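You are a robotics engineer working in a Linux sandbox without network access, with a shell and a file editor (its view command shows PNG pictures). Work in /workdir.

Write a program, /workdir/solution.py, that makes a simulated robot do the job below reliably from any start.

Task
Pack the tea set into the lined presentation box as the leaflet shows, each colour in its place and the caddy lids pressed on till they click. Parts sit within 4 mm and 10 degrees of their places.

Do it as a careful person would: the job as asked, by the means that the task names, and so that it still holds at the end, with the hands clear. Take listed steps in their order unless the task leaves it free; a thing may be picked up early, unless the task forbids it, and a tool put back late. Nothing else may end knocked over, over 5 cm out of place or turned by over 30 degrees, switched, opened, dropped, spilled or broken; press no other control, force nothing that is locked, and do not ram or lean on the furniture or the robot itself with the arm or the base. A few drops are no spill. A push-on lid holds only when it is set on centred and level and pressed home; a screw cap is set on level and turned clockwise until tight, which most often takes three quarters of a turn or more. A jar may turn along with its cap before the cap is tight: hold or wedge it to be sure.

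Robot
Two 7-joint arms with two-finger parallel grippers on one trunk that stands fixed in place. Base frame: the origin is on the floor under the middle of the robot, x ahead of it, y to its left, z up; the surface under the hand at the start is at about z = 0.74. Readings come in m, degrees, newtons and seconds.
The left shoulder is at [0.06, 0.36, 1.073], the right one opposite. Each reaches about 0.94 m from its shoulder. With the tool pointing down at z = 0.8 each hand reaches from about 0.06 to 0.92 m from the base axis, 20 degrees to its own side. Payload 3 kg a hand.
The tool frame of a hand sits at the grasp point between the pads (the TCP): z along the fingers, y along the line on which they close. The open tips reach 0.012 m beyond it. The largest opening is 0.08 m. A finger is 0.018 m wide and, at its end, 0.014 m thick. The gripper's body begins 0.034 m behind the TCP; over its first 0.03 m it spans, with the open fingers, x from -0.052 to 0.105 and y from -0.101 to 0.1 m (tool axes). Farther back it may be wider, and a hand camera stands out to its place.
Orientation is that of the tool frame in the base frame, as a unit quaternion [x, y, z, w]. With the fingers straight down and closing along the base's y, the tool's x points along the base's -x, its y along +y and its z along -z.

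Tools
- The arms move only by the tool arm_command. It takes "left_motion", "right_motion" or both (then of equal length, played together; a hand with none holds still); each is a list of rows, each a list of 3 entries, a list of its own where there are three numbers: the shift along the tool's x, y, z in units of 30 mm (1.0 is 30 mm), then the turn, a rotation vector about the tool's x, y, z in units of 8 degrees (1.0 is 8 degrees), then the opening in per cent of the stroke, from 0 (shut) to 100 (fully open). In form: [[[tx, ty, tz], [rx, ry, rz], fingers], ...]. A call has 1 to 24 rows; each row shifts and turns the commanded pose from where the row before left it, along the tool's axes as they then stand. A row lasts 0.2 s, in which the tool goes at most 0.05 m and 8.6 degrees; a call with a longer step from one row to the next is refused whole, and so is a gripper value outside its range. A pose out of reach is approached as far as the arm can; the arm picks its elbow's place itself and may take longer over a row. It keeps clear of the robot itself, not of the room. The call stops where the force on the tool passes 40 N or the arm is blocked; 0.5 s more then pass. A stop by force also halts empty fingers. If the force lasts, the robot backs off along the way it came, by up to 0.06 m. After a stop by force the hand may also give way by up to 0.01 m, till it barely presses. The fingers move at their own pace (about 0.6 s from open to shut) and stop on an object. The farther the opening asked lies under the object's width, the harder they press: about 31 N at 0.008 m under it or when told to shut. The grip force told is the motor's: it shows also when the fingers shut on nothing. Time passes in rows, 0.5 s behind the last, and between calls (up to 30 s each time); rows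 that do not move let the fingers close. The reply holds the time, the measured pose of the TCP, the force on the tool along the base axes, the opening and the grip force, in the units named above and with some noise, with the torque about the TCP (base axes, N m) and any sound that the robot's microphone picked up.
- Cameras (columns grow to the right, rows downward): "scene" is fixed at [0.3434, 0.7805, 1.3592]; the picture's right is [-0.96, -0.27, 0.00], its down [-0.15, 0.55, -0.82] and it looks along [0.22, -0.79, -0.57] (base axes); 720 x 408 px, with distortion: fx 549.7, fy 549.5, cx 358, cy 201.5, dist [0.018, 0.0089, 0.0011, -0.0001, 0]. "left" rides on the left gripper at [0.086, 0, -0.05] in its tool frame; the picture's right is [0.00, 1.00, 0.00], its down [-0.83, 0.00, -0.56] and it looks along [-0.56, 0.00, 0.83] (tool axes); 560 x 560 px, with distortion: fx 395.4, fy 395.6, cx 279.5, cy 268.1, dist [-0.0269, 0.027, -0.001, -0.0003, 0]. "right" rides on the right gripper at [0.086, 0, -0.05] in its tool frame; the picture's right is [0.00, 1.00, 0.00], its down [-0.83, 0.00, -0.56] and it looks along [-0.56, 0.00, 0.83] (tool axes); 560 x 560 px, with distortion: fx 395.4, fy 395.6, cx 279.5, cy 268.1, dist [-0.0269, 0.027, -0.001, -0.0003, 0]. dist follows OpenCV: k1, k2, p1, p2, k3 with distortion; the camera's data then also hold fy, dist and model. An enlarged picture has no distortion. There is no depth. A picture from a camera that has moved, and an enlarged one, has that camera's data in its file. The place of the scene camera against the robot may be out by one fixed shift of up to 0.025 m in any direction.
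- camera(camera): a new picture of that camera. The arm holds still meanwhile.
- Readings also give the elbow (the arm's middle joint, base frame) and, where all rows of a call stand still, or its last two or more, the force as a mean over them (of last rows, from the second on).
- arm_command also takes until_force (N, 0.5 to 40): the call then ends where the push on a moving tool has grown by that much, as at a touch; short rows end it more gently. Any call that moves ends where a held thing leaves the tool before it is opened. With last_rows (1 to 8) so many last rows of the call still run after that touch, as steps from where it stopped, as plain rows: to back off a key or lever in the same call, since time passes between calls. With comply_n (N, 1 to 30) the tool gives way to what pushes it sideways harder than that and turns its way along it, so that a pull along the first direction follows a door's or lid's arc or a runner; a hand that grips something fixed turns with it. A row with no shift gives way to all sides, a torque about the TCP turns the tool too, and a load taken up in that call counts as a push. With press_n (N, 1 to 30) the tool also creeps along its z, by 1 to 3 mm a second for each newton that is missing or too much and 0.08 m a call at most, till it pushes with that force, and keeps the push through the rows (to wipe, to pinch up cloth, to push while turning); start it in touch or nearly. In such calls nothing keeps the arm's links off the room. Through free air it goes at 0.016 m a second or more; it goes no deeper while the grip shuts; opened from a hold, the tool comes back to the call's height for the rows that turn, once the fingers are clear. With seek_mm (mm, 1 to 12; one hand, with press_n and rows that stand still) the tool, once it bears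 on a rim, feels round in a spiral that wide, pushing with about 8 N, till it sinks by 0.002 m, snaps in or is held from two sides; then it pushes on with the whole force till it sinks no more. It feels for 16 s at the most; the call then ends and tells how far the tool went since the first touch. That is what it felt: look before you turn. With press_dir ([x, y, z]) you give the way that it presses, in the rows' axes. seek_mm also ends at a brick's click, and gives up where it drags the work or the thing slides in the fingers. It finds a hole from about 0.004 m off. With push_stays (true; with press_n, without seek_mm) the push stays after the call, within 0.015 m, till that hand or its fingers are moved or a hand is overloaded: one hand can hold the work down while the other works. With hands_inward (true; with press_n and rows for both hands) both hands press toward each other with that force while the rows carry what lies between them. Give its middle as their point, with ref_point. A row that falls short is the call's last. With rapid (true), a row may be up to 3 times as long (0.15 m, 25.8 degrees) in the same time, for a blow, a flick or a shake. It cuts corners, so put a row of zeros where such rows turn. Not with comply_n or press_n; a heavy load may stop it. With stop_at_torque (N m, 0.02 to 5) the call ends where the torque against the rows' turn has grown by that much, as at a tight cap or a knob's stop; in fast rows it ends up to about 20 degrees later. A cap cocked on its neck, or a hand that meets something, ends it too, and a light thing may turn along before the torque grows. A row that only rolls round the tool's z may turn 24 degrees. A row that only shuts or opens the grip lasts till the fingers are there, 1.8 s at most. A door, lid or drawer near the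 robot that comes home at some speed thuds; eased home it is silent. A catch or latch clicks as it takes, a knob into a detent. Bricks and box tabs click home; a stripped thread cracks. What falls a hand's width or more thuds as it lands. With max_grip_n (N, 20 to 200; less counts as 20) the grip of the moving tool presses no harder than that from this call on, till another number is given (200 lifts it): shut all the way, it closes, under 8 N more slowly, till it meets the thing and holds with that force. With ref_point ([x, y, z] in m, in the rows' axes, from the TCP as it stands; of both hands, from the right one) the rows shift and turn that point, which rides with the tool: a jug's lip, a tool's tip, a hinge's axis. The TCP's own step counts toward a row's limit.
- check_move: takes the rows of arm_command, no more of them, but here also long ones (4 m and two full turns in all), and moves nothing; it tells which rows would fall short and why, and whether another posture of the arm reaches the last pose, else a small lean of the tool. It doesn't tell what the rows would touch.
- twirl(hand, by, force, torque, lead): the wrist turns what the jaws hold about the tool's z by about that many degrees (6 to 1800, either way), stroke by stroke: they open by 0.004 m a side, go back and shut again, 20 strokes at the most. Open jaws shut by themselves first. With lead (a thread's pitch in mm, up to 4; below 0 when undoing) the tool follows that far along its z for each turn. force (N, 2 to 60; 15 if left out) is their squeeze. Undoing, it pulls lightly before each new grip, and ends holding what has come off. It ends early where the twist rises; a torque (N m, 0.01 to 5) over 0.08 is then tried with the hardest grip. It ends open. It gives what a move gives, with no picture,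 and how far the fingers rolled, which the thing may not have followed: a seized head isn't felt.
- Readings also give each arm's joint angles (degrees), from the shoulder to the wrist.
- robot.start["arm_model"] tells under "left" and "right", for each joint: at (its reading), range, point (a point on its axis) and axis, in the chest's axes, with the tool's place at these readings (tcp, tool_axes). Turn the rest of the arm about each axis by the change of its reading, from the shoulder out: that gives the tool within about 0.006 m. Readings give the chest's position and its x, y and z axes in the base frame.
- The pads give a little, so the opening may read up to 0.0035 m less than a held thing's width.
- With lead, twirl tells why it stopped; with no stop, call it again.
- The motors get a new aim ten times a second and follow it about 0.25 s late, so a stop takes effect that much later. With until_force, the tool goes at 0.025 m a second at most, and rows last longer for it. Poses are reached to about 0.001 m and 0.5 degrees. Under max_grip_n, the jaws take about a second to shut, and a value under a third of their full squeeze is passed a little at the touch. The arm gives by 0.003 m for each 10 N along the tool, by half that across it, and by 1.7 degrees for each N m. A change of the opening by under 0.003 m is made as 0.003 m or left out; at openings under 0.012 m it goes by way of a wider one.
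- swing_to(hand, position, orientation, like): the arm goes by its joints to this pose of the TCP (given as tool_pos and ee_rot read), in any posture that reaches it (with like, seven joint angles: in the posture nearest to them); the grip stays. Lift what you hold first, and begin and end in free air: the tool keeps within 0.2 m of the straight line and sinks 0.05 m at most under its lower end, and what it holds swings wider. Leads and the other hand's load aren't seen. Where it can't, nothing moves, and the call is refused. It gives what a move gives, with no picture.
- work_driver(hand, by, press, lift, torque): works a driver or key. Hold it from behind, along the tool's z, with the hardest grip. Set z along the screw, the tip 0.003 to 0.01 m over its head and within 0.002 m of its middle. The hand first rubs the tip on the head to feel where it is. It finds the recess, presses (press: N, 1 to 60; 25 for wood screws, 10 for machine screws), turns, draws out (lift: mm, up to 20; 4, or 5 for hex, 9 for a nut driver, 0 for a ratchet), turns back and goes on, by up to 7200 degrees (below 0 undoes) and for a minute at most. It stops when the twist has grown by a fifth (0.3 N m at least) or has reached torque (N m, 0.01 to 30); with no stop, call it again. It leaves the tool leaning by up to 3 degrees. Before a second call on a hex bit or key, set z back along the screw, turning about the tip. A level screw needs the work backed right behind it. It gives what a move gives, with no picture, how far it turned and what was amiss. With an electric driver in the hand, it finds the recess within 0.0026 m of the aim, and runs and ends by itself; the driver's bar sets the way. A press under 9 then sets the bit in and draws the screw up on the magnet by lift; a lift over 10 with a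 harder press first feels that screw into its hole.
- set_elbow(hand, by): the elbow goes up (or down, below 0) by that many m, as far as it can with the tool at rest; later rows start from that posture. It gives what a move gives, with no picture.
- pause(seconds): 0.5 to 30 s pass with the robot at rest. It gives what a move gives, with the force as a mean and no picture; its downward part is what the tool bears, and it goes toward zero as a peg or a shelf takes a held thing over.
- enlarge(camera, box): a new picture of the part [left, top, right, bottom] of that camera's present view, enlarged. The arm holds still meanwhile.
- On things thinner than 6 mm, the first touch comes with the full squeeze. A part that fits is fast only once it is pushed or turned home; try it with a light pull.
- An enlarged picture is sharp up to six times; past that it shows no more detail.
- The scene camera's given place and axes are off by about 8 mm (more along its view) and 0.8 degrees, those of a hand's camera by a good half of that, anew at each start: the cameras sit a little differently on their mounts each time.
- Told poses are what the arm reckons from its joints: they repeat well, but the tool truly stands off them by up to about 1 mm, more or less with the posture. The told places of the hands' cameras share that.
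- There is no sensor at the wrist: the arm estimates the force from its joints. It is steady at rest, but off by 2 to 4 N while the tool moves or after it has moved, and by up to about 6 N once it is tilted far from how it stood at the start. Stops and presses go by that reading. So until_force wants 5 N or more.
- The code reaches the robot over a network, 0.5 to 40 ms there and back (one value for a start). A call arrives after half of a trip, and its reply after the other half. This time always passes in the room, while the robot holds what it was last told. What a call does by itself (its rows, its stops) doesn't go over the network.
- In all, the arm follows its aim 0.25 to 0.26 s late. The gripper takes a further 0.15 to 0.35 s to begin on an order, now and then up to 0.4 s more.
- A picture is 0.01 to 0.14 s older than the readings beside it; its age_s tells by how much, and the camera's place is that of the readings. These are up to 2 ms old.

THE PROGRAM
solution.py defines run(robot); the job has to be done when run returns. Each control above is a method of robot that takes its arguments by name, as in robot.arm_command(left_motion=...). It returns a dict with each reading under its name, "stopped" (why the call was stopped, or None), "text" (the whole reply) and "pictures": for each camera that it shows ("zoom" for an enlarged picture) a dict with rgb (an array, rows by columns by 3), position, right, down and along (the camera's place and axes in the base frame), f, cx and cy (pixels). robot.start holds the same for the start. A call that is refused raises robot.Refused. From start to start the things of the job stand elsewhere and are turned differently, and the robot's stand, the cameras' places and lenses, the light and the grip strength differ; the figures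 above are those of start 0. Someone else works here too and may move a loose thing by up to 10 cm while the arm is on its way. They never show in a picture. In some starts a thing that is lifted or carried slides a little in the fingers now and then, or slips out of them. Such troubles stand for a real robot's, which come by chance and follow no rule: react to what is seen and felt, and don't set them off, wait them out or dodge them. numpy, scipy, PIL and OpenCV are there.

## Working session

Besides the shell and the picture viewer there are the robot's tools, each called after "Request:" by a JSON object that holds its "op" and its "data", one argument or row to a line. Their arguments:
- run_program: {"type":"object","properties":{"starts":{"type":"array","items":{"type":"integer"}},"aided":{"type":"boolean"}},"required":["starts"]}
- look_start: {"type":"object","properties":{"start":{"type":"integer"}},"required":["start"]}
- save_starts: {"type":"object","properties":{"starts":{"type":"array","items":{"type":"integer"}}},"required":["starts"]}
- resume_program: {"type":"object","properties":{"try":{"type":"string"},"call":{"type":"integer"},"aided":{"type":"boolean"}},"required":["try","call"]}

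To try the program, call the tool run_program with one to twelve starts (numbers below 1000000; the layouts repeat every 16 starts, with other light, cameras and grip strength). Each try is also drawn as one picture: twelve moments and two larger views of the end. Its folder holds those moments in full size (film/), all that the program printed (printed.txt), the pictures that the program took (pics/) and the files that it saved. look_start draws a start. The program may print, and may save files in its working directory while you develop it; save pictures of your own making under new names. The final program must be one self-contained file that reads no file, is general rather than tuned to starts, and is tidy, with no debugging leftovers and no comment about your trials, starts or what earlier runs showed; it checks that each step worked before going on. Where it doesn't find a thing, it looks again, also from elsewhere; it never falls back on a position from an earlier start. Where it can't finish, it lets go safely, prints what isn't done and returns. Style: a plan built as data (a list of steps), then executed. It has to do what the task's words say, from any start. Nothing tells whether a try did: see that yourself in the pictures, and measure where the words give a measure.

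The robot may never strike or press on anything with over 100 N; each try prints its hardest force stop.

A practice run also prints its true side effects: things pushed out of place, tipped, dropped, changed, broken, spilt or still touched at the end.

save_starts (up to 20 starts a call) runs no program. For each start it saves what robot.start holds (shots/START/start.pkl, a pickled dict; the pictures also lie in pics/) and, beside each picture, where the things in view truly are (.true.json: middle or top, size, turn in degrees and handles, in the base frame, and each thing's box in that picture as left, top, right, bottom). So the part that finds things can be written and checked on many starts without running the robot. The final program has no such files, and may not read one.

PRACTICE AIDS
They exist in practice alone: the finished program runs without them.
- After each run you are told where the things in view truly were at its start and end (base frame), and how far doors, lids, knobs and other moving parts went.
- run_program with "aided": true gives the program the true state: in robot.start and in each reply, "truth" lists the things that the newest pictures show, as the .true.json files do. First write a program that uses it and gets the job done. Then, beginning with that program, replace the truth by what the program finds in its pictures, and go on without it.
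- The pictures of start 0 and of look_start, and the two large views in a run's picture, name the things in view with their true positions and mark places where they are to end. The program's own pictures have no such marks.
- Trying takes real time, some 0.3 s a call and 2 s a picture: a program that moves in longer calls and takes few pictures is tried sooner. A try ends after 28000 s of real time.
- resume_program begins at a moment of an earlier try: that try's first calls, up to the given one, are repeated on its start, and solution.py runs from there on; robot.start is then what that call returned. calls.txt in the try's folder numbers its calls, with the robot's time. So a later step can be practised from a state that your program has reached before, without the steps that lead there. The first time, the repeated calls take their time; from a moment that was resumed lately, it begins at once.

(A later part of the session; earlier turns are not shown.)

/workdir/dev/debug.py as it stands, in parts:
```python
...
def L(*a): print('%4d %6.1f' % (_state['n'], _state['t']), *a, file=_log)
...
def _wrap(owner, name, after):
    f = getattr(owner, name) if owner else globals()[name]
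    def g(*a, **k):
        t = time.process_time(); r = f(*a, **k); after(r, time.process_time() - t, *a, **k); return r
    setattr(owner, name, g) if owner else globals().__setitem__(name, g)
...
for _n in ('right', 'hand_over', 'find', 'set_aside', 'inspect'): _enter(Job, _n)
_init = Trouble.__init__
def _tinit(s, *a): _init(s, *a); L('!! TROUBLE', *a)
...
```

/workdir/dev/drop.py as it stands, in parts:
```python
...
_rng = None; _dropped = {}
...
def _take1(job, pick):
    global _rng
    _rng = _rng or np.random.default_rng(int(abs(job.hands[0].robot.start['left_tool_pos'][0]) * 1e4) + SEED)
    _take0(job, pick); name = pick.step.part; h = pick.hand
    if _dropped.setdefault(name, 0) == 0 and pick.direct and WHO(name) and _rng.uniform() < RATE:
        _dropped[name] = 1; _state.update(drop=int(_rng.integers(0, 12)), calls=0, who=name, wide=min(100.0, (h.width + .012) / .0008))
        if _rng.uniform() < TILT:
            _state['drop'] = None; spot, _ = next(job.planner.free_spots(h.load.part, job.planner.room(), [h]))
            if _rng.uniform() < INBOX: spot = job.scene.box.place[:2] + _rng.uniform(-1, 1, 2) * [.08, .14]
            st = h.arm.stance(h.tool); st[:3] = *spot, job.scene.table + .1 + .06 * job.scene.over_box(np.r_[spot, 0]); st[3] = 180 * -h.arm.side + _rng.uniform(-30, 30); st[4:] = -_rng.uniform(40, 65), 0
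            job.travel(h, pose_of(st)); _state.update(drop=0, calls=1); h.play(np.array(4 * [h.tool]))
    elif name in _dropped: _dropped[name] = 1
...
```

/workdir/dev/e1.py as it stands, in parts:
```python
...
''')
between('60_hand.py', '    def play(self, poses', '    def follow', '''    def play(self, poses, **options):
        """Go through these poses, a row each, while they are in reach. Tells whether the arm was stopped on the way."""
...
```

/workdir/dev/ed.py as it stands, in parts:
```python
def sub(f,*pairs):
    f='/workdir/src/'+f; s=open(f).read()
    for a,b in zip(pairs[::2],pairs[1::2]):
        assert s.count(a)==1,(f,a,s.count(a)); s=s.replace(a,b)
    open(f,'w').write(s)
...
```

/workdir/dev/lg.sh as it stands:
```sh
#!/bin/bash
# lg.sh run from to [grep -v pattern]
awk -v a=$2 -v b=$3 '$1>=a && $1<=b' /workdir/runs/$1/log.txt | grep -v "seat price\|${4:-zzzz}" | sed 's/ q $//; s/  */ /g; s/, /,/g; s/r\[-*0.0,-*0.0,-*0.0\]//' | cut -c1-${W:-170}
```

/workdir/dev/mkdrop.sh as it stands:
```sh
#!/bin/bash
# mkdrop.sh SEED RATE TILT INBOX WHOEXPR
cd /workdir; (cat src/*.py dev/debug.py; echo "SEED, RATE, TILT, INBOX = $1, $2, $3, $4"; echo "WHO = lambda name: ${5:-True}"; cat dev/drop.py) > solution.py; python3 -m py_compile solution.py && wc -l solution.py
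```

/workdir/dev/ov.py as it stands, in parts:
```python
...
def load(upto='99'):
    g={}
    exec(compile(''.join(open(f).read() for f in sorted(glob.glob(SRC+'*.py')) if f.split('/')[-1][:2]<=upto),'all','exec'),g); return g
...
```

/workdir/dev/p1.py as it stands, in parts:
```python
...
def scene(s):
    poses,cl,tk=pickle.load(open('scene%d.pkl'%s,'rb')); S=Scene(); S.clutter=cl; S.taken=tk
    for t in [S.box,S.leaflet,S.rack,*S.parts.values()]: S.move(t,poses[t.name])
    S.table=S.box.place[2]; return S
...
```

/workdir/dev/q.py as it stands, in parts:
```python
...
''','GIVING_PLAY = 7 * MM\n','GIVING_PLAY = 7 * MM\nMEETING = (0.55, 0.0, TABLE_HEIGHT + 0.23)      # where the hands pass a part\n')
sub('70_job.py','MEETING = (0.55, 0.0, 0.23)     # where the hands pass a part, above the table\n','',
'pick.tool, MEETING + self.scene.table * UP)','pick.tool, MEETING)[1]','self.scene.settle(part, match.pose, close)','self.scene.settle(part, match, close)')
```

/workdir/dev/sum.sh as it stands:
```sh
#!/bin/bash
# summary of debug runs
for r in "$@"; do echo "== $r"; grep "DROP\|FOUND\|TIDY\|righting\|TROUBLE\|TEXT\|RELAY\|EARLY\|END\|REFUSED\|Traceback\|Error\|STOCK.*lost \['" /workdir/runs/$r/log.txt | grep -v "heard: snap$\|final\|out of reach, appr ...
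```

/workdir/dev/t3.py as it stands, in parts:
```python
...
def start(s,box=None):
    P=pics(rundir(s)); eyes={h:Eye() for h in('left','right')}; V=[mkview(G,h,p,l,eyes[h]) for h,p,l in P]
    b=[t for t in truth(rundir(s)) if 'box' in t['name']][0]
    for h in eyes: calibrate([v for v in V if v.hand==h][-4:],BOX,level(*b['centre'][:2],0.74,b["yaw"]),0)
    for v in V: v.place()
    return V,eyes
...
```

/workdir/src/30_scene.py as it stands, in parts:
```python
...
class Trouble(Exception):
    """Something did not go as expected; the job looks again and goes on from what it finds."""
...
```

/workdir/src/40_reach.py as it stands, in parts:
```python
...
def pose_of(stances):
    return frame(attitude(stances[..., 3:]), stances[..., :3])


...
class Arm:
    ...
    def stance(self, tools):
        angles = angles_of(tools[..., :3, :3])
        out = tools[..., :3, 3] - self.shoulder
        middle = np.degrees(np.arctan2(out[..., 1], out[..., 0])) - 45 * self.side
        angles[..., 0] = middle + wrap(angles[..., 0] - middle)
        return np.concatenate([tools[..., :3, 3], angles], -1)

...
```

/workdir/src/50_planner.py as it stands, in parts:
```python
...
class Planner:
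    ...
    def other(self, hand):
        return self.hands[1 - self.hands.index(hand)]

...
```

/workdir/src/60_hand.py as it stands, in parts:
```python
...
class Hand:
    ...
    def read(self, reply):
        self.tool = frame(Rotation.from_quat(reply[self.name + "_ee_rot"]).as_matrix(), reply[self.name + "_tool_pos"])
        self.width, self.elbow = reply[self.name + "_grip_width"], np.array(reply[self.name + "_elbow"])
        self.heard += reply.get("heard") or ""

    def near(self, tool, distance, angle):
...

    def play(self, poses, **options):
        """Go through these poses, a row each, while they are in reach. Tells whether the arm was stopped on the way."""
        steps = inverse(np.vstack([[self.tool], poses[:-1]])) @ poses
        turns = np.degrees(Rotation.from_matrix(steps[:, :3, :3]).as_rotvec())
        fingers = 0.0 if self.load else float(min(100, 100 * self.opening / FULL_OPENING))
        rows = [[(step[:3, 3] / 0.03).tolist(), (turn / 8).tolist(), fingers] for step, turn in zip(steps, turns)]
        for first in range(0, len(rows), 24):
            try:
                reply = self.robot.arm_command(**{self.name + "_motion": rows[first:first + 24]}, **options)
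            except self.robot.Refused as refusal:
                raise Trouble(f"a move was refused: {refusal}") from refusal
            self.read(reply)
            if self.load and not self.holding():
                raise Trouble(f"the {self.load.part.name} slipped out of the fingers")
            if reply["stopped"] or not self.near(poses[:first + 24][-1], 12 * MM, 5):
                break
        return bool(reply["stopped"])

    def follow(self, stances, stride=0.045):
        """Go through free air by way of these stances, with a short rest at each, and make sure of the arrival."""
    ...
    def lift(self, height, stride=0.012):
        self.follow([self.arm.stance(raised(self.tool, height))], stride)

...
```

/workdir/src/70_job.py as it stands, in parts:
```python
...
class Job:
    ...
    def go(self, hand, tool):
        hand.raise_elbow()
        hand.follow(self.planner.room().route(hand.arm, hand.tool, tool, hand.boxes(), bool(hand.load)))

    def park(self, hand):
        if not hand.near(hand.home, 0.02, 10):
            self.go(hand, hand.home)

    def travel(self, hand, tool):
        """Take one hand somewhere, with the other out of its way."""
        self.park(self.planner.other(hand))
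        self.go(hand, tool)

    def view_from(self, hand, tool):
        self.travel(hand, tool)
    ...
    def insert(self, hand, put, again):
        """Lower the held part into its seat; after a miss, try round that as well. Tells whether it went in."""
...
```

Request:
{"op": "resume_program", "data": {
  "try": "027_start5",
  "call": 318
}}

```text
start 5: the program ran to its end; ended at 633 s after 1 calls; force stops 0; side effects: gs cup blue is still touched; picture: runs/028_start5/film.png
truly, at the start (base frame, m): lined presentation box middle [0.63, 0.0, 0.759], turned -90.0 degrees; tasting cup middle [0.631, 0.303, 0.754], turned -153.0 degrees; tasting cup middle [0.704, 0.211, 0.754], turned 93.0 degrees; tasting cup middle [0.536, 0.266, 0.754], turned -164.0 degrees; tasting cup middle [0.864, 0.298, 0.754], turned 134.0 degrees; tasting cup middle [0.402, 0.26, 0.754], turned -12.0 degrees; little teapot middle [0.73, 0.307, 0.765], turned -61.0 degrees; little teapot lid middle [0.785, 0.093, 0.754], turned -92.0 degrees; sharing pitcher middle [0.799, 0.034, 0.764], turned 179.0 degrees; tea strainer middle [0.794, -0.141, 0.75], turned 77.0 degrees; sample caddy middle [0.406, -0.151, 0.765], turned 160.0 degrees; sample caddy middle [0.437, -0.074, 0.765], turned -118.0 degrees; cup coaster middle [0.708, -0.235, 0.772], turned -95.0 degrees; cup coaster middle [0.706, -0.26, 0.772], turned -95.0 degrees; cup coaster middle [0.704, -0.284, 0.772], turned -95.0 degrees; cup coaster middle [0.702, -0.309, 0.772], turned -95.0 degrees
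truly, at the end (base frame, m): lined presentation box middle [0.63, 0.0, 0.759], turned -90.0 degrees; tasting cup middle [0.619, 0.128, 0.764], turned -44.0 degrees; tasting cup middle [0.618, 0.064, 0.764], turned -103.0 degrees; tasting cup middle [0.704, 0.211, 0.754], turned 93.0 degrees; tasting cup middle [0.557, 0.127, 0.764], turned 156.0 degrees; tasting cup middle [0.549, -0.261, 0.985], turned 124.0 degrees; tasting cup middle [0.402, 0.26, 0.754], turned -12.0 degrees; little teapot middle [0.693, 0.034, 0.775], turned -90.0 degrees; little teapot lid middle [0.693, 0.028, 0.804], turned -88.0 degrees; sharing pitcher middle [0.695, -0.062, 0.774], turned 179.0 degrees; tea strainer middle [0.696, -0.063, 0.796], turned 57.0 degrees; sample caddy middle [0.695, 0.131, 0.775], turned -150.0 degrees; sample caddy middle [0.695, -0.131, 0.775], turned -179.0 degrees; cup coaster middle [0.708, -0.235, 0.772], turned -95.0 degrees; cup coaster middle [0.706, -0.26, 0.772], turned -95.0 degrees; cup coaster middle [0.704, -0.284, 0.772], turned -95.0 degrees
626.8 [0.3802, 0.4698, 1.0788] [-144.0, 56.8, 134.3, 150.5, -37.6, 79.2, 14.8] [-0.094, 0.545, 1.2939] None
632.7 [0.3805, 0.4693, 1.0786] [-3.1, -39.7, -14.4, 153.0, -9.8, 66.2, -10.3] [-0.0809, 0.3729, 1.367] None
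t: 632.7
left_tool_pos: [0.3805, 0.4693, 1.0786]
left_ee_rot: [0.001, 1.0, -0.002, -0.001]
left_ft_force: [-1.3, -1.7, 1.5]
left_ft_torque: [0.18, -0.04, 0.06]
left_grip_width: 0.0515
left_grip_force: 0.0
left_joint angles: [-3.1, -39.7, -14.4, 153.0, -9.8, 66.2, -10.3]
left_elbow: [-0.0809, 0.3729, 1.367]
right_tool_pos: [0.5496, -0.2605, 0.9997]
right_ee_rot: [-0.256, 0.967, 0.001, 0.001]
right_ft_force: [-0.3, 0.6, -0.1]
right_ft_torque: [-0.13, -0.18, -0.09]
right_grip_width: 0.0465
right_grip_force: 28.3
right_joint angles: [3.2, -3.1, 8.2, 133.5, 0.8, 49.5, -18.8]
right_elbow: [0.1239, -
```

```bash
cd /workdir && python3 - <<'E'
import pickle,glob,numpy as np
for d in sorted(glob.glob('runs/02[0-37]_start*')):
    try: log=pickle.load(open(d+'/rec.pkl','rb'))
    except: continue
    out=[]
    for h in ('left','right'):
        q=np.array([(i,*r[h+'_joint angles']) for i,(n,k,r) in enumerate(log) if h+'_joint angles' in r])
        bad=np.abs(q[:,3])>100
        out.append('%s max|q1| %3.0f max|q3| %3.0f first %s n %d'%(h[0],np.abs(q[:,1]).max(),np.abs(q[:,3]).max(),q[bad,0][:1],bad.sum()))
    if 'n 0' not in out[0] or 'n 0' not in out[1]: print(d[5:],*out)
print(log[0][2]['arm_model']['left']['range'])
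E
dev/lg.sh 027_start6 339 360 fit | cut -c1-150
```

```text
023_start77 l max|q1| 164 max|q3| 162 first [172.] n 71 r max|q1|  31 max|q3|  34 first [] n 0
027_start5 l max|q1| 161 max|q3| 163 first [312.] n 136 r max|q1|  35 max|q3|  49 first [] n 0
027_start6 l max|q1| 143 max|q3| 135 first [358.] n 7 r max|q1|  55 max|q3|  76 first [] n 0
[[-164.0, 164.0], [-99.0, 99.0], [-164.0, 164.0], [6.0, 174.0], [-164.0, 164.0], [-33.0, 179.0], [-209.0, 119.0]]
 339 673.6 r move n8 z 94.1 err [-0.1,0.1,0.1] 0.0deg w 28.1 F [-0.3,-1.0,-1.3]
 339 673.6 == CHOOSE scoop left direct price 2.5 [0.54,0.18,0.763] [50.0,-0.0,0.0] open 30.0 0.2s
 341 681.9 r move n35 z 338.6 err [2.6,-0.9,-1.4] 0.4deg w 28.1 F [0.7,0.9,-1.9] q [-26.0,-38.0,6.0,153.0,4.0,65.0,-23.0]
 342 683.0 r move n3 z 340.2 err [0.5,0.5,0.2] 0.4deg w 28.1 F [-0.8,-0.3,-0.6]
 343 684.4 TEXT left hand out of reach,approached as far as the arm can: row 1
 344 687.8 l move n14 z 92.9 err [-0.9,0.1,-0.1] 0.2deg w 30.5 F [1.9,0.1,0.5] q [12.0,19.0,8.0,135.0,-6.0,27.0,75.0]
 345 687.8 final scoop left direct price 1.7 [0.541,0.178,0.763] [50.0,-0.0,0.0] open 30.0 0.3s
 346 690.5 l feel n10 z 48.3 err [0.6,0.2,-0.7] 0.2deg w 30.5 F [1.5,0.7,-1.3]
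 347 693.0 l feel n10 z 22.9 err [-0.8,-0.6,-0.1] 0.1deg w 30.5 F [2.0,0.4,1.1]
 348 694.1 l move n1 z 22.9 err [0.1,0.0,0.0] 0.0deg w 15.1 F [2.1,0.2,1.2]
 349 695.6 l move n5 z 53.0 err [0.4,0.6,0.1] 0.7deg w 15.1 F [1.3,-0.4,-2.2]
 351 704.9 l move n40 z 74.1 err [-0.8,0.8,-1.0] 0.3deg w 15.1 F [1.4,0.1,2.7] q [-15.0,33.0,51.0,134.0,-49.0,34.0,-116.0]
 353 706.9 l feel n6 z 52.7 err [-0.2,-0.8,-0.3] 0.3deg w 15.1 F [1.6,-0.3,0.0]
 354 709.2 l feel n9 z 37.3 err [0.6,0.3,-0.2] 0.4deg w 15.1 F [3.0,0.0,0.0]
 355 710.9 l move n1 z 37.4 err [0.0,-0.1,0.1] 0.0deg w 22.1 F [2.9,0.1,0.2]
 356 713.0 l move n8 z 108.2 err [-0.6,0.3,0.8] 0.0deg w 22.1 F [2.5,-1.9,-0.7]
 357 713.0 >> inspect
 359 720.0 l move n29 z 338.7 err [0.8,1.1,-1.3] 0.3deg w 22.1 F [1.2,0.4,0.1] q [-143.0,58.0,134.0,150.0,-38.0,79.0,15.0]
 360 723.0 r move n12 z 245.0 err [-1.5,1.1,1.9] 0.3deg w 79.7 F [-0.4,0.0,0.3] q [-8.0,15.0,42.0,115.0,1.0,70.0,34.0]
```

```bash
cd /workdir && python3 - <<'E'
import sys; sys.path.insert(0,'dev')
from ed import *
sub('60_hand.py','''        self.heard += reply.get("heard") or ""
''','''        self.joints = reply[self.name + "_joint angles"]
        self.heard += reply.get("heard") or ""
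''','''    def play(self, poses, **options):''','''    def wound_up(self):
        """Whether an arm with an empty hand has come to hold its shoulder joints half a turn round."""
        return not self.load and abs(self.joints[2]) > 100

    def unwind(self):
        with contextlib.suppress(self.robot.Refused):
            self.read(self.robot.swing_to(hand=self.name, position=self.tool[:3, 3].tolist(),
                                          orientation=Rotation.from_matrix(self.tool[:3, :3]).as_quat().tolist(),
                                          like=self.robot.start[self.name + "_joint angles"]))

    def play(self, poses, **options):''')
sub('70_job.py','''            self.go(hand, hand.home)
''','''            self.go(hand, hand.home)
        if hand.wound_up():
            hand.unwind()
''','''        self.park(self.planner.other(hand))
        self.go(hand, tool)''','''        self.park(self.planner.other(hand))
        if hand.wound_up():
            self.park(hand)
        self.go(hand, tool)''')
s=open('dev/drop.py').read()
s=s.replace("job.scene.table + .1 + .06","job.scene.table + .135 + .06").replace("_rng.uniform(40, 65)","_rng.uniform(40, 60)")
s=s.replace("            job.travel(h, pose_of(st)); _state","            L('@@ TILT'); st[3] = h.arm.stance(pose_of(st))[3]; h.lift(job.scene.table + .2 - h.tool[2, 3]); job.park(job.planner.other(h)); h.follow([st + [0, 0, .08, 0, 0, 0], st]); _state")
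s=s.replace("st[3] = 180 * -h.arm.side + _rng.uniform(-30, 30)","st[3] = 150 * -h.arm.side + _rng.uniform(-30, 30)")
open('dev/drop.py','w').write(s)
s=open('dev/debug.py').read()
s=s.replace("_init = Trouble.__init__","_wrap(Hand, 'unwind', lambda r, dt, h: L('  TEXT unwind', h.name, h.joints))\n_init = Trouble.__init__",1)
open('dev/debug.py','w').write(s)
E
dev/mkdrop.sh 2 0.3 0.6 0.2 "'cup' not in name"
```

```text
2536 solution.py
```

Request:
{"op": "run_program", "data": {
  "starts": [0,1,2,7]
}}

```text
start 0: the program ran to its end; ended at 1018 s after 492 calls; force stops 0; side effects: none; picture: runs/029_start0/film.png
truly, at the start (base frame, m): lined presentation box middle [0.685, 0.054, 0.759], turned -89.0 degrees; tasting cup middle [0.455, 0.055, 0.754], turned -105.0 degrees; tasting cup middle [0.586, 0.304, 0.754], turned 178.0 degrees; tasting cup middle [0.669, 0.342, 0.754], turned 99.0 degrees; tasting cup middle [0.427, 0.256, 0.754], turned 124.0 degrees; tasting cup middle [0.764, 0.277, 0.754], turned 84.0 degrees; tasting cup middle [0.528, -0.057, 0.754], turned 176.0 degrees; little teapot middle [0.863, 0.344, 0.765], turned -167.0 degrees; little teapot lid middle [0.846, 0.232, 0.754], turned 108.0 degrees; sharing pitcher middle [0.844, 0.125, 0.764], turned -174.0 degrees; tea strainer middle [0.85, 0.01, 0.75], turned 90.0 degrees; sample caddy middle [0.477, -0.299, 0.765], turned -88.0 degrees; sample caddy middle [0.553, -0.298, 0.765], turned 145.0 degrees; cup coaster middle [0.75, -0.175, 0.772], turned -80.0 degrees; cup coaster middle [0.755, -0.199, 0.772], turned -80.0 degrees; cup coaster middle [0.759, -0.224, 0.772], turned -80.0 degrees
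truly, at the end (base frame, m): lined presentation box middle [0.685, 0.054, 0.759], turned -89.0 degrees; tasting cup middle [0.671, 0.181, 0.764], turned 165.0 degrees; tasting cup middle [0.672, 0.117, 0.764], turned -136.0 degrees; tasting cup middle [0.675, 0.053, 0.764], turned 90.0 degrees; tasting cup middle [0.609, 0.18, 0.764], turned -115.0 degrees; tasting cup middle [0.611, 0.116, 0.764], turned 129.0 degrees; tasting cup middle [0.61, 0.053, 0.764], turned 173.0 degrees; little teapot middle [0.749, 0.088, 0.775], turned -90.0 degrees; little teapot lid middle [0.75, 0.082, 0.804], turned -91.0 degrees; sharing pitcher middle [0.751, -0.008, 0.774], turned 180.0 degrees; tea strainer middle [0.752, -0.007, 0.796], turned -171.0 degrees; sample caddy middle [0.748, 0.185, 0.775], turned -27.0 degrees; sample caddy middle [0.752, -0.076, 0.775], turned -47.0 degrees; cup coaster middle [0.68, -0.058, 0.777], turned -89.0 degrees; cup coaster middle [0.679, -0.008, 0.777], turned 91.0 degrees; cup coaster middle [0.68, -0.083, 0.777], turned -89.0 degrees
the green caddy slipped out of the fingers
the red lid slipped out of the fingers
the coaster 1 slipped out of the fingers
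The tea set is packed.

start 1: the program ran to its end; ended at 1932 s after 787 calls; force stops 0; side effects: none; picture: runs/029_start1/film.png
truly, at the start (base frame, m): lined presentation box middle [0.691, 0.045, 0.759], turned -90.0 degrees; tasting cup middle [0.522, 0.086, 0.754], turned 163.0 degrees; tasting cup middle [0.499, 0.341, 0.754], turned -54.0 degrees; tasting cup middle [0.704, 0.351, 0.754], turned 114.0 degrees; tasting cup middle [0.462, 0.185, 0.754], turned -92.0 degrees; tasting cup middle [0.786, 0.268, 0.754], turned -27.0 degrees; tasting cup middle [0.489, -0.053, 0.754], turned -126.0 degrees; little teapot middle [0.9, 0.34, 0.765], turned 135.0 degrees; little teapot lid middle [0.573, 0.297, 0.754], turned -94.0 degrees; sharing pitcher middle [0.847, 0.149, 0.764], turned 173.0 degrees; tea strainer middle [0.905, -0.248, 0.75], turned 47.0 degrees; sample caddy middle [0.618, -0.22, 0.765], turned -74.0 degrees; sample caddy middle [0.474, -0.277, 0.765], turned -169.0 degrees; cup coaster middle [0.769, -0.222, 0.772], turned -102.0 degrees; cup coaster middle [0.763, -0.246, 0.772], turned -102.0 degrees; cup coaster middle [0.758, -0.271, 0.772], turned -102.0 degrees
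truly, at the end (base frame, m): lined presentation box middle [0.691, 0.045, 0.759], turned -90.0 degrees; tasting cup middle [0.681, 0.173, 0.764], turned -108.0 degrees; tasting cup middle [0.681, 0.109, 0.764], turned -65.0 degrees; tasting cup middle [0.679, 0.045, 0.764], turned 118.0 degrees; tasting cup middle [0.619, 0.172, 0.764], turned -133.0 degrees; tasting cup middle [0.618, 0.11, 0.764], turned -33.0 degrees; tasting cup middle [0.618, 0.045, 0.764], turned -126.0 degrees; little teapot middle [0.757, 0.077, 0.775], turned -90.0 degrees; little teapot lid middle [0.755, 0.069, 0.805], turned -90.0 degrees; sharing pitcher middle [0.757, -0.017, 0.774], turned -177.0 degrees; tea strainer middle [0.756, -0.017, 0.796], turned -8.0 degrees; sample caddy middle [0.757, 0.176, 0.775], turned -96.0 degrees; sample caddy middle [0.755, -0.087, 0.775], turned 113.0 degrees; cup coaster middle [0.683, -0.042, 0.777], turned -90.0 degrees; cup coaster middle [0.683, -0.068, 0.777], turned -90.0 degrees; cup coaster middle [0.683, -0.018, 0.777], turned -90.0 degrees
the pitcher slipped out of the fingers
the teapot slipped out of the fingers
the green lid slipped out of the fingers
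the green caddy does not sit right
the green lid is not where it was
the green lid was not found
the hand did not get to where it was sent
the coaster 3 slipped out of the fingers
the hand did not get to where it was sent
Not done: green lid

start 2: the program ran to its end; ended at 1247 s after 579 calls; force stops 0; side effects: none; picture: runs/029_start2/film.png
truly, at the start (base frame, m): lined presentation box middle [0.68, 0.05, 0.759], turned -90.0 degrees; tasting cup middle [0.689, 0.34, 0.754], turned 94.0 degrees; tasting cup middle [0.505, 0.306, 0.754], turned -113.0 degrees; tasting cup middle [0.775, 0.286, 0.754], turned -105.0 degrees; tasting cup middle [0.518, 0.079, 0.754], turned -142.0 degrees; tasting cup middle [0.415, 0.092, 0.754], turned 156.0 degrees; tasting cup middle [0.695, 0.264, 0.754], turned 92.0 degrees; little teapot middle [0.906, 0.369, 0.765], turned -5.0 degrees; little teapot lid middle [0.631, 0.278, 0.754], turned -13.0 degrees; sharing pitcher middle [0.843, 0.133, 0.764], turned -179.0 degrees; tea strainer middle [0.839, -0.002, 0.75], turned 94.0 degrees; sample caddy middle [0.655, -0.185, 0.765], turned -140.0 degrees; sample caddy middle [0.635, -0.278, 0.765], turned 103.0 degrees; cup coaster middle [0.748, -0.201, 0.772], turned -83.0 degrees; cup coaster middle [0.751, -0.226, 0.772], turned -83.0 degrees; cup coaster middle [0.754, -0.251, 0.772], turned -83.0 degrees
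truly, at the end (base frame, m): lined presentation box middle [0.68, 0.05, 0.759], turned -90.0 degrees; tasting cup middle [0.669, 0.178, 0.764], turned -176.0 degrees; tasting cup middle [0.669, 0.114, 0.764], turned -129.0 degrees; tasting cup middle [0.669, 0.051, 0.764], turned -95.0 degrees; tasting cup middle [0.605, 0.178, 0.764], turned 178.0 degrees; tasting cup middle [0.607, 0.114, 0.764], turned 143.0 degrees; tasting cup middle [0.607, 0.05, 0.764], turned 52.0 degrees; little teapot middle [0.745, 0.084, 0.775], turned -91.0 degrees; little teapot lid middle [0.745, 0.078, 0.804], turned -89.0 degrees; sharing pitcher middle [0.744, -0.012, 0.774], turned 180.0 degrees; tea strainer middle [0.745, -0.011, 0.796], turned -56.0 degrees; sample caddy middle [0.744, 0.181, 0.775], turned -160.0 degrees; sample caddy middle [0.745, -0.08, 0.775], turned 62.0 degrees; cup coaster middle [0.673, -0.087, 0.777], turned -90.0 degrees; cup coaster middle [0.672, -0.062, 0.777], turned 90.0 degrees; cup coaster middle [0.671, -0.012, 0.777], turned 90.0 degrees
the green caddy slipped out of the fingers
the green lid slipped out of the fingers
the blue cup could not be gripped
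the coaster 1 slipped out of the fingers
the coaster 3 slipped out of the fingers
The tea set is packed.

start 7: the program ran to its end; ended at 1107 s after 453 calls; force stops 0; side effects: none; picture: runs/029_start7/film.png
truly, at the start (base frame, m): lined presentation box middle [0.632, -0.1, 0.759], turned -90.0 degrees; tasting cup middle [0.333, 0.086, 0.754], turned 46.0 degrees; tasting cup middle [0.586, 0.146, 0.754], turned -45.0 degrees; tasting cup middle [0.404, -0.011, 0.754], turned 11.0 degrees; tasting cup middle [0.475, 0.111, 0.754], turned 180.0 degrees; tasting cup middle [0.696, 0.122, 0.754], turned 116.0 degrees; tasting cup middle [0.46, -0.09, 0.754], turned -24.0 degrees; little teapot middle [0.837, 0.189, 0.765], turned 51.0 degrees; little teapot lid middle [0.782, 0.056, 0.754], turned -159.0 degrees; sharing pitcher middle [0.797, -0.03, 0.764], turned -73.0 degrees; tea strainer middle [0.465, -0.251, 0.75], turned 18.0 degrees; sample caddy middle [0.526, -0.386, 0.765], turned 170.0 degrees; sample caddy middle [0.391, -0.366, 0.765], turned -73.0 degrees; cup coaster middle [0.663, -0.31, 0.772], turned -81.0 degrees; cup coaster middle [0.667, -0.334, 0.772], turned -81.0 degrees; cup coaster middle [0.671, -0.359, 0.772], turned -81.0 degrees
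truly, at the end (base frame, m): lined presentation box middle [0.632, -0.1, 0.759], turned -90.0 degrees; tasting cup middle [0.62, -0.036, 0.764], turned -59.0 degrees; tasting cup middle [0.621, -0.101, 0.764], turned 2.0 degrees; tasting cup middle [0.557, 0.026, 0.764], turned 140.0 degrees; tasting cup middle [0.556, -0.036, 0.764], turned 142.0 degrees; tasting cup middle [0.557, -0.101, 0.764], turned -17.0 degrees; little teapot middle [0.695, -0.065, 0.775], turned -88.0 degrees; little teapot lid middle [0.695, -0.072, 0.804], turned -87.0 degrees; sharing pitcher middle [0.796, -0.03, 0.764], turned -74.0 degrees; tea strainer middle [0.465, -0.251, 0.75], turned 18.0 degrees; sample caddy middle [0.695, 0.032, 0.775], turned 140.0 degrees; sample caddy middle [0.697, -0.23, 0.775], turned 8.0 degrees; cup coaster middle [0.626, -0.213, 0.777], turned -89.0 degrees; cup coaster middle [0.714, -0.017, 0.784], turned 9.0 degrees; cup coaster middle [0.624, -0.162, 0.777], turned 90.0 degrees; cup coaster middle [0.624, -0.187, 0.777], turned -90.0 degrees
the pitcher slipped out of the fingers
the hand did not get to where it was sent
the hand did not get to where it was sent
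the hand did not get to where it was sent
the teapot slipped out of the fingers
the pot lid slipped out of the fingers
the coaster 2 slipped out of the fingers
there is no way to take the coaster 4
there is no way to take the coaster 4
Not done: pitcher, strainer, coaster 4
```

```bash
cd /workdir && N=45 W=130 dev/sum.sh 029_start{0,1,2,7} | grep -v "STOCK\|thud"
```

```text
== 029_start0
  38   50.1 == EARLY strainer left RELAY price 12.2 [0.85, 0.009, 0.767] [-180.0, -27.0, 0.0] open 74.0  0.4s
 108  208.6 == CHOOSE red caddy right RELAY price 4.6 [0.477, -0.299, 0.782] [0.0, -0.0, 0.0] open 64.0  0.2s
 147  291.5 @@ DROP green caddy
 148  292.8 !! TROUBLE the green caddy slipped out of the fingers
 164  336.2 == FOUND green caddy [0.6184, -0.0626, 0.787] lean 90
 164  336.2 == TIDY green caddy right RELAY price 9.8 [0.626, -0.076, 0.793] [116.0, -0.0, 6.0] open 66.0  18.9s
 171  374.3   righting Pick price 5.0 0.0s
 184  401.3   righting Put price 0.5 0.0s
 208  447.8 == FOUND green caddy [0.4032, -0.0594, 0.765] lean 0
 231  494.2 @@ DROP red lid
 232  495.9 !! TROUBLE the red lid slipped out of the fingers
 249  527.7 == FOUND red lid [0.5635, -0.1876, 0.7485] lean 0
 281  592.1 @@ DROP green lid
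 381  777.9 @@ DROP coaster 1
 382  779.4 !! TROUBLE the coaster 1 slipped out of the fingers
 398  810.4 == FOUND coaster 1 [0.759, -0.223, 0.772] lean 0
 456  940.1 == CHOOSE scoop right RELAY price 11.6 [0.83, -0.163, 0.766] [-92.0, -33.0, 0.0] open 30.0  1.4s
 492 1017.7 END real 1015 cpu 137
== 029_start1
  49  107.2 @@ DROP pitcher
  50  108.5 !! TROUBLE the pitcher slipped out of the fingers
  61  138.8   TEXT unwind left [-3.2, -39.9, -14.4, 153.0, -10.0, 66.4, -10.3]
  69  150.5 == FOUND pitcher [0.4434, 0.036, 0.7638] lean 0
  89  209.1   TEXT unwind right [-17.8, -38.0, -0.8, 152.5, -1.1, 66.0, -17.7]
  97  227.8 @@ DROP teapot
  98  229.3 !! TROUBLE the teapot slipped out of the fingers
 116  264.8 == FOUND teapot [0.8565, 0.2697, 0.7644] lean 0
 226  510.4 @@ DROP green lid
 227  511.8 !! TROUBLE the green lid slipped out of the fingers
 283  658.6 == FOUND green lid [0.7551, -0.0858, 0.7932] lean 6
 283  658.6 == TIDY green lid right direct price 0.4 [0.754, -0.086, 0.805] [-44.0, 4.0, 4.0] open 64.2  0.0s
 302  698.8 !! TROUBLE the green caddy does not sit right
 337  782.9 == FOUND green caddy [0.7516, -0.0831, 0.7837] lean 35
 337  782.9 == TIDY green caddy right RELAY price 5.2 [0.745, -0.077, 0.798] [-63.0, 2.0, 14.0] open 66.0  4.5s
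 344  801.7   righting Put price 0.5 0.0s
 365  839.6 == FOUND green caddy [0.5402, -0.3, 0.765] lean 0
 365  839.6 == TIDY green lid right RELAY price 4.8 [0.75, -0.084, 0.805] [-54.0, 3.0, 5.0] open 64.2  0.1s
 367  847.2 !! TROUBLE the green lid is not where it was
 429 1036.5 !! TROUBLE the green lid was not found
 537 1394.9    TEXT right hand out of reach, approached as far as the arm can: row 10 (row 10: the arm is stretched; short by 0.00
 537 1394.9 !! TROUBLE the hand did not get to where it was sent
 644 1594.5 @@ DROP coaster 3
 645 1595.8 !! TROUBLE the coaster 3 slipped out of the fingers
 661 1657.5 == FOUND coaster 3 [0.4564, -0.0863, 0.7442] lean 89
 661 1657.5 == TIDY coaster 3 right RELAY price 14.8 [0.45, -0.094, 0.754] [54.0, 1.0, -0.0] open 60.0  4.4s
 668 1690.7   righting Pick price 6.8 0.1s
 681 1716.2   righting Put price 4.2 0.0s
 698 1756.5    TEXT right hand out of reach, approached as far as the arm can: row 16 (row 16: the arm is stretched; short by 0.00
 698 1756.5 !! TROUBLE the hand did not get to where it was sent
== 029_start2
  38   49.9 == EARLY strainer right RELAY price 11.8 [0.839, -0.004, 0.767] [200.0, -21.0, -0.0] open 63.0  0.6s
  68  136.2 == CHOOSE teapot left RELAY price 10.2 [0.913, 0.367, 0.771] [-174.0, -27.0, -0.0] open 79.2  0.6s
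 147  294.0 @@ DROP green caddy
 148  296.0 !! TROUBLE the green caddy slipped out of the fingers
 163  321.1 == FOUND green caddy [0.6866, -0.1945, 0.765] lean 0
 206  413.4 @@ DROP green lid
 207  414.7 !! TROUBLE the green lid slipped out of the fingers
 226  463.5 == FOUND green lid [0.7022, -0.302, 0.7501] lean 175
 226  463.5 == TIDY green lid right RELAY price 14.2 [0.701, -0.302, 0.76] [-100.0, -1.0, 4.0] open 66.2  1.7s
 233  480.4   righting Pick price 5.0 0.0s
 247  519.2   righting Put price 0.3 0.0s
 273  572.7 == FOUND green lid [0.466, -0.0899, 0.7485] lean 0
 337  689.7 !! TROUBLE the blue cup could not be gripped
 353  718.1 == FOUND blue cup [0.4863, 0.1534, 0.7538] lean 0
 420  849.1 @@ DROP coaster 1
 421  850.6 !! TROUBLE the coaster 1 slipped out of the fingers
 437  881.7 == FOUND coaster 1 [0.7539, -0.2552, 0.7728] lean 12
 437  881.7 == TIDY coaster 1 right RELAY price 9.2 [0.754, -0.257, 0.785] [-83.0, 3.0, 0.0] open 74.0  2.8s
 444  914.3   righting Pick price 5.5 0.0s
 457  943.8   righting Put price 2.9 0.0s
 498 1019.2 @@ DROP coaster 3
 499 1020.9 !! TROUBLE the coaster 3 slipped out of the fingers
 524 1108.9 == FOUND coaster 3 [0.6762, -0.0514, 0.7892] lean 34
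 524 1108.9 == TIDY coaster 3 right RELAY price 13.9 [0.676, -0.045, 0.803] [89.0, -4.0, -2.0] open 74.0  6.4s
 531 1141.4   righting Pick price 6.8 0.1s
 545 1174.1   righting Put price 4.5 0.0s
 579 1246.5 END real 1278 cpu 195
== 029_start7
  44   91.0    TEXT stopped in row 4 (right hand): the held thing left the tool; the commanded pose is now the measured one
  44   91.0 !! TROUBLE the pitcher slipped out of the fingers
  55  113.6    TEXT right hand out of reach, approached as far as the arm can: row 12 (row 12: the arm is stretched; short by 0.00
  55  113.6 !! TROUBLE the hand did not get to where it was sent
  66  136.8    TEXT right hand out of reach, approached as far as the arm can: row 12 (row 12: the arm is stretched; short by 0.00
  66  136.8 !! TROUBLE the hand did not get to where it was sent
  76  158.3    TEXT right hand out of reach, approached as far as the arm can: row 12 (row 12: the arm is stretched; short by 0.00
  76  158.3 !! TROUBLE the hand did not get to where it was sent
  87  187.2 @@ DROP teapot
  88  188.7 !! TROUBLE the teapot slipped out of the fingers
 105  224.4 == FOUND teapot [0.3943, -0.1291, 0.7644] lean 0
 128  301.0 @@ DROP pot lid
 129  302.2 !! TROUBLE the pot lid slipped out of the fingers
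 146  363.3 == FOUND pot lid [0.7234, -0.036, 0.7827] lean 61
 146  363.3 == TIDY pot lid left RELAY price 9.0 [0.73, -0.028, 0.797] [-145.0, 15.0, 11.0] open 30.5  7.5s
 154  400.1   righting Put price 1.2 0.0s
 177  444.8 == FOUND pot lid [0.3607, -0.1647, 0.7535] lean 0
 359  811.9 @@ DROP coaster 2
 360  813.2 !! TROUBLE the coaster 2 slipped out of the fingers
 378  874.3 == FOUND coaster 2 [0.7149, -0.0183, 0.7852] lean 47
 404  942.9 == CHOOSE scoop right RELAY price 17.2 [0.8, -0.302, 0.763] [90.0, 0.0, -16.0] open 28.0 rough 4.4s
 445 1065.8 == FOUND coaster 4 [0.7147, -0.0184, 0.7853] lean 46
 453 1106.9 END real 1182 cpu 297
```

```bash
cd /workdir && W=260 dev/lg.sh 029_start7 40 56 "fit\|pin"; W=260 dev/lg.sh 029_start1 535 538 "fit\|pin";  W=260 dev/lg.sh 029_start1 694 699 "fit\|pin"
```

```text
 40 83.0 final pitcher right direct price 1.4 [0.797,-0.031,0.781] [151.0,-14.0,0.0] open 68.0 0.1s
 41 85.7 r feel n10 z 67.0 err [0.2,-0.2,-0.3] 0.3deg w 68.0 F [-1.1,0.8,0.4]
 42 88.2 r feel n10 z 41.0 err [-0.3,0.3,-0.3] 0.4deg w 68.0 F [-1.1,1.0,2.4]
 43 89.8 r move n1 z 41.0 err [0.0,0.0,0.0] 0.0deg w 48.2 F [-1.1,1.0,1.8]
 44 91.0 TEXT stopped in row 4 (right hand): the held thing left the tool; the commanded pose is now the measured one
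 44 91.0 !! TROUBLE the pitcher slipped out of the fingers
 45 93.0 r move n7 z 120.2 err [-0.4,0.3,0.2] 0.2deg w 0.0 F [-2.1,0.6,0.4]
 45 93.0 >> find
 46 94.8 r move n6 z 267.1 err [-0.1,-0.8,0.1] 0.2deg w 79.9 F [-2.4,-0.4,-0.8]
 49 102.8 r move n33 z 251.4 err [0.8,-0.2,1.0] 0.6deg w 79.9 F [-0.1,0.1,0.0] q [19.0,38.0,10.0,75.0,-6.0,70.0,29.0]
 51 105.0 r move n8 z 256.0 err [-0.5,-0.3,-0.2] 0.5deg w 79.9 F [-0.5,0.6,-0.4]
 52 105.0 STOCK 1s table 0.74 lost ['pitcher'] box [0.6323,-0.1015,0.7393]
 53 110.5 r move n20 z 157.4 err [-0.8,0.3,-0.0] 0.2deg w 79.9 F [-1.0,0.4,1.6] q [12.0,47.0,20.0,82.0,-54.0,41.0,-103.0]
 55 113.6 TEXT right hand out of reach,approached as far as the arm can: row 12 (row 12: the arm is stretched; short by 0.002 m and 7.0 degrees)
 55 113.6 r move n26 z 156.6 err [-0.6,3.6,-0.6] 90.3deg w 79.9 F [-1.2,0.1,0.2] q [26.0,73.0,13.0,26.0,-27.0,90.0,-57.0]
 55 113.6 !! TROUBLE the hand did not get to where it was sent
 55 113.6 >> find
 56 114.5 TEXT right hand out of reach,approached as far as the arm can: row 1
 535 1392.0 r move n7 z 153.9 err [-0.2,-0.4,-0.9] 0.4deg w 80.0 F [0.6,-2.5,0.1]
 537 1394.9 TEXT right hand out of reach,approached as far as the arm can: row 10 (row 10: the arm is stretched; short by 0.001 m and 7.0 degrees)
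 537 1394.9 r move n26 z 154.9 err [0.7,5.1,0.3] 104.0deg w 80.0 F [0.1,-1.7,0.4] q [27.0,75.0,18.0,24.0,-35.0,89.0,-67.0]
 537 1394.9 !! TROUBLE the hand did not get to where it was sent
 537 1394.9 == CHOOSE green cup left direct price 2.9 [0.463,0.185,0.768] [-0.0,-0.0,0.0] open 66.0 0.4s
 538 1396.1 TEXT right hand out of reach,approached as far as the arm can: row 1
 694 1746.5 r feel n10 z 55.2 err [0.4,-0.1,0.2] 0.2deg w 69.8 F [-0.3,-1.3,0.5]
 695 1748.2 r move n1 z 55.3 err [-0.5,-0.3,0.1] 0.0deg w 53.4 F [-0.4,-1.6,0.5]
 696 1749.7 r move n5 z 85.1 err [-0.2,-0.1,-0.2] 0.0deg w 53.4 F [-0.2,-0.7,0.0]
 696 1749.7 @@ TILT
 697 1752.7 r move n12 z 200.2 err [0.8,0.0,0.2] 0.0deg w 53.4 F [-0.3,-0.5,0.4] q [1.0,34.0,5.0,90.0,-3.0,57.0,109.0]
 698 1756.5 TEXT right hand out of reach,approached as far as the arm can: row 16 (row 16: the arm is stretched; short by 0.007 m and 4.0 degrees)
 698 1756.5 r move n40 z 233.1 err [23.1,-201.8,38.1] 139.5deg w 53.4 F [0.0,-0.9,-1.4] q [12.0,67.0,20.0,26.0,-13.0,111.0,15.0]
 698 1756.5 !! TROUBLE the hand did not get to where it was sent
 698 1756.5 >> set_aside
```

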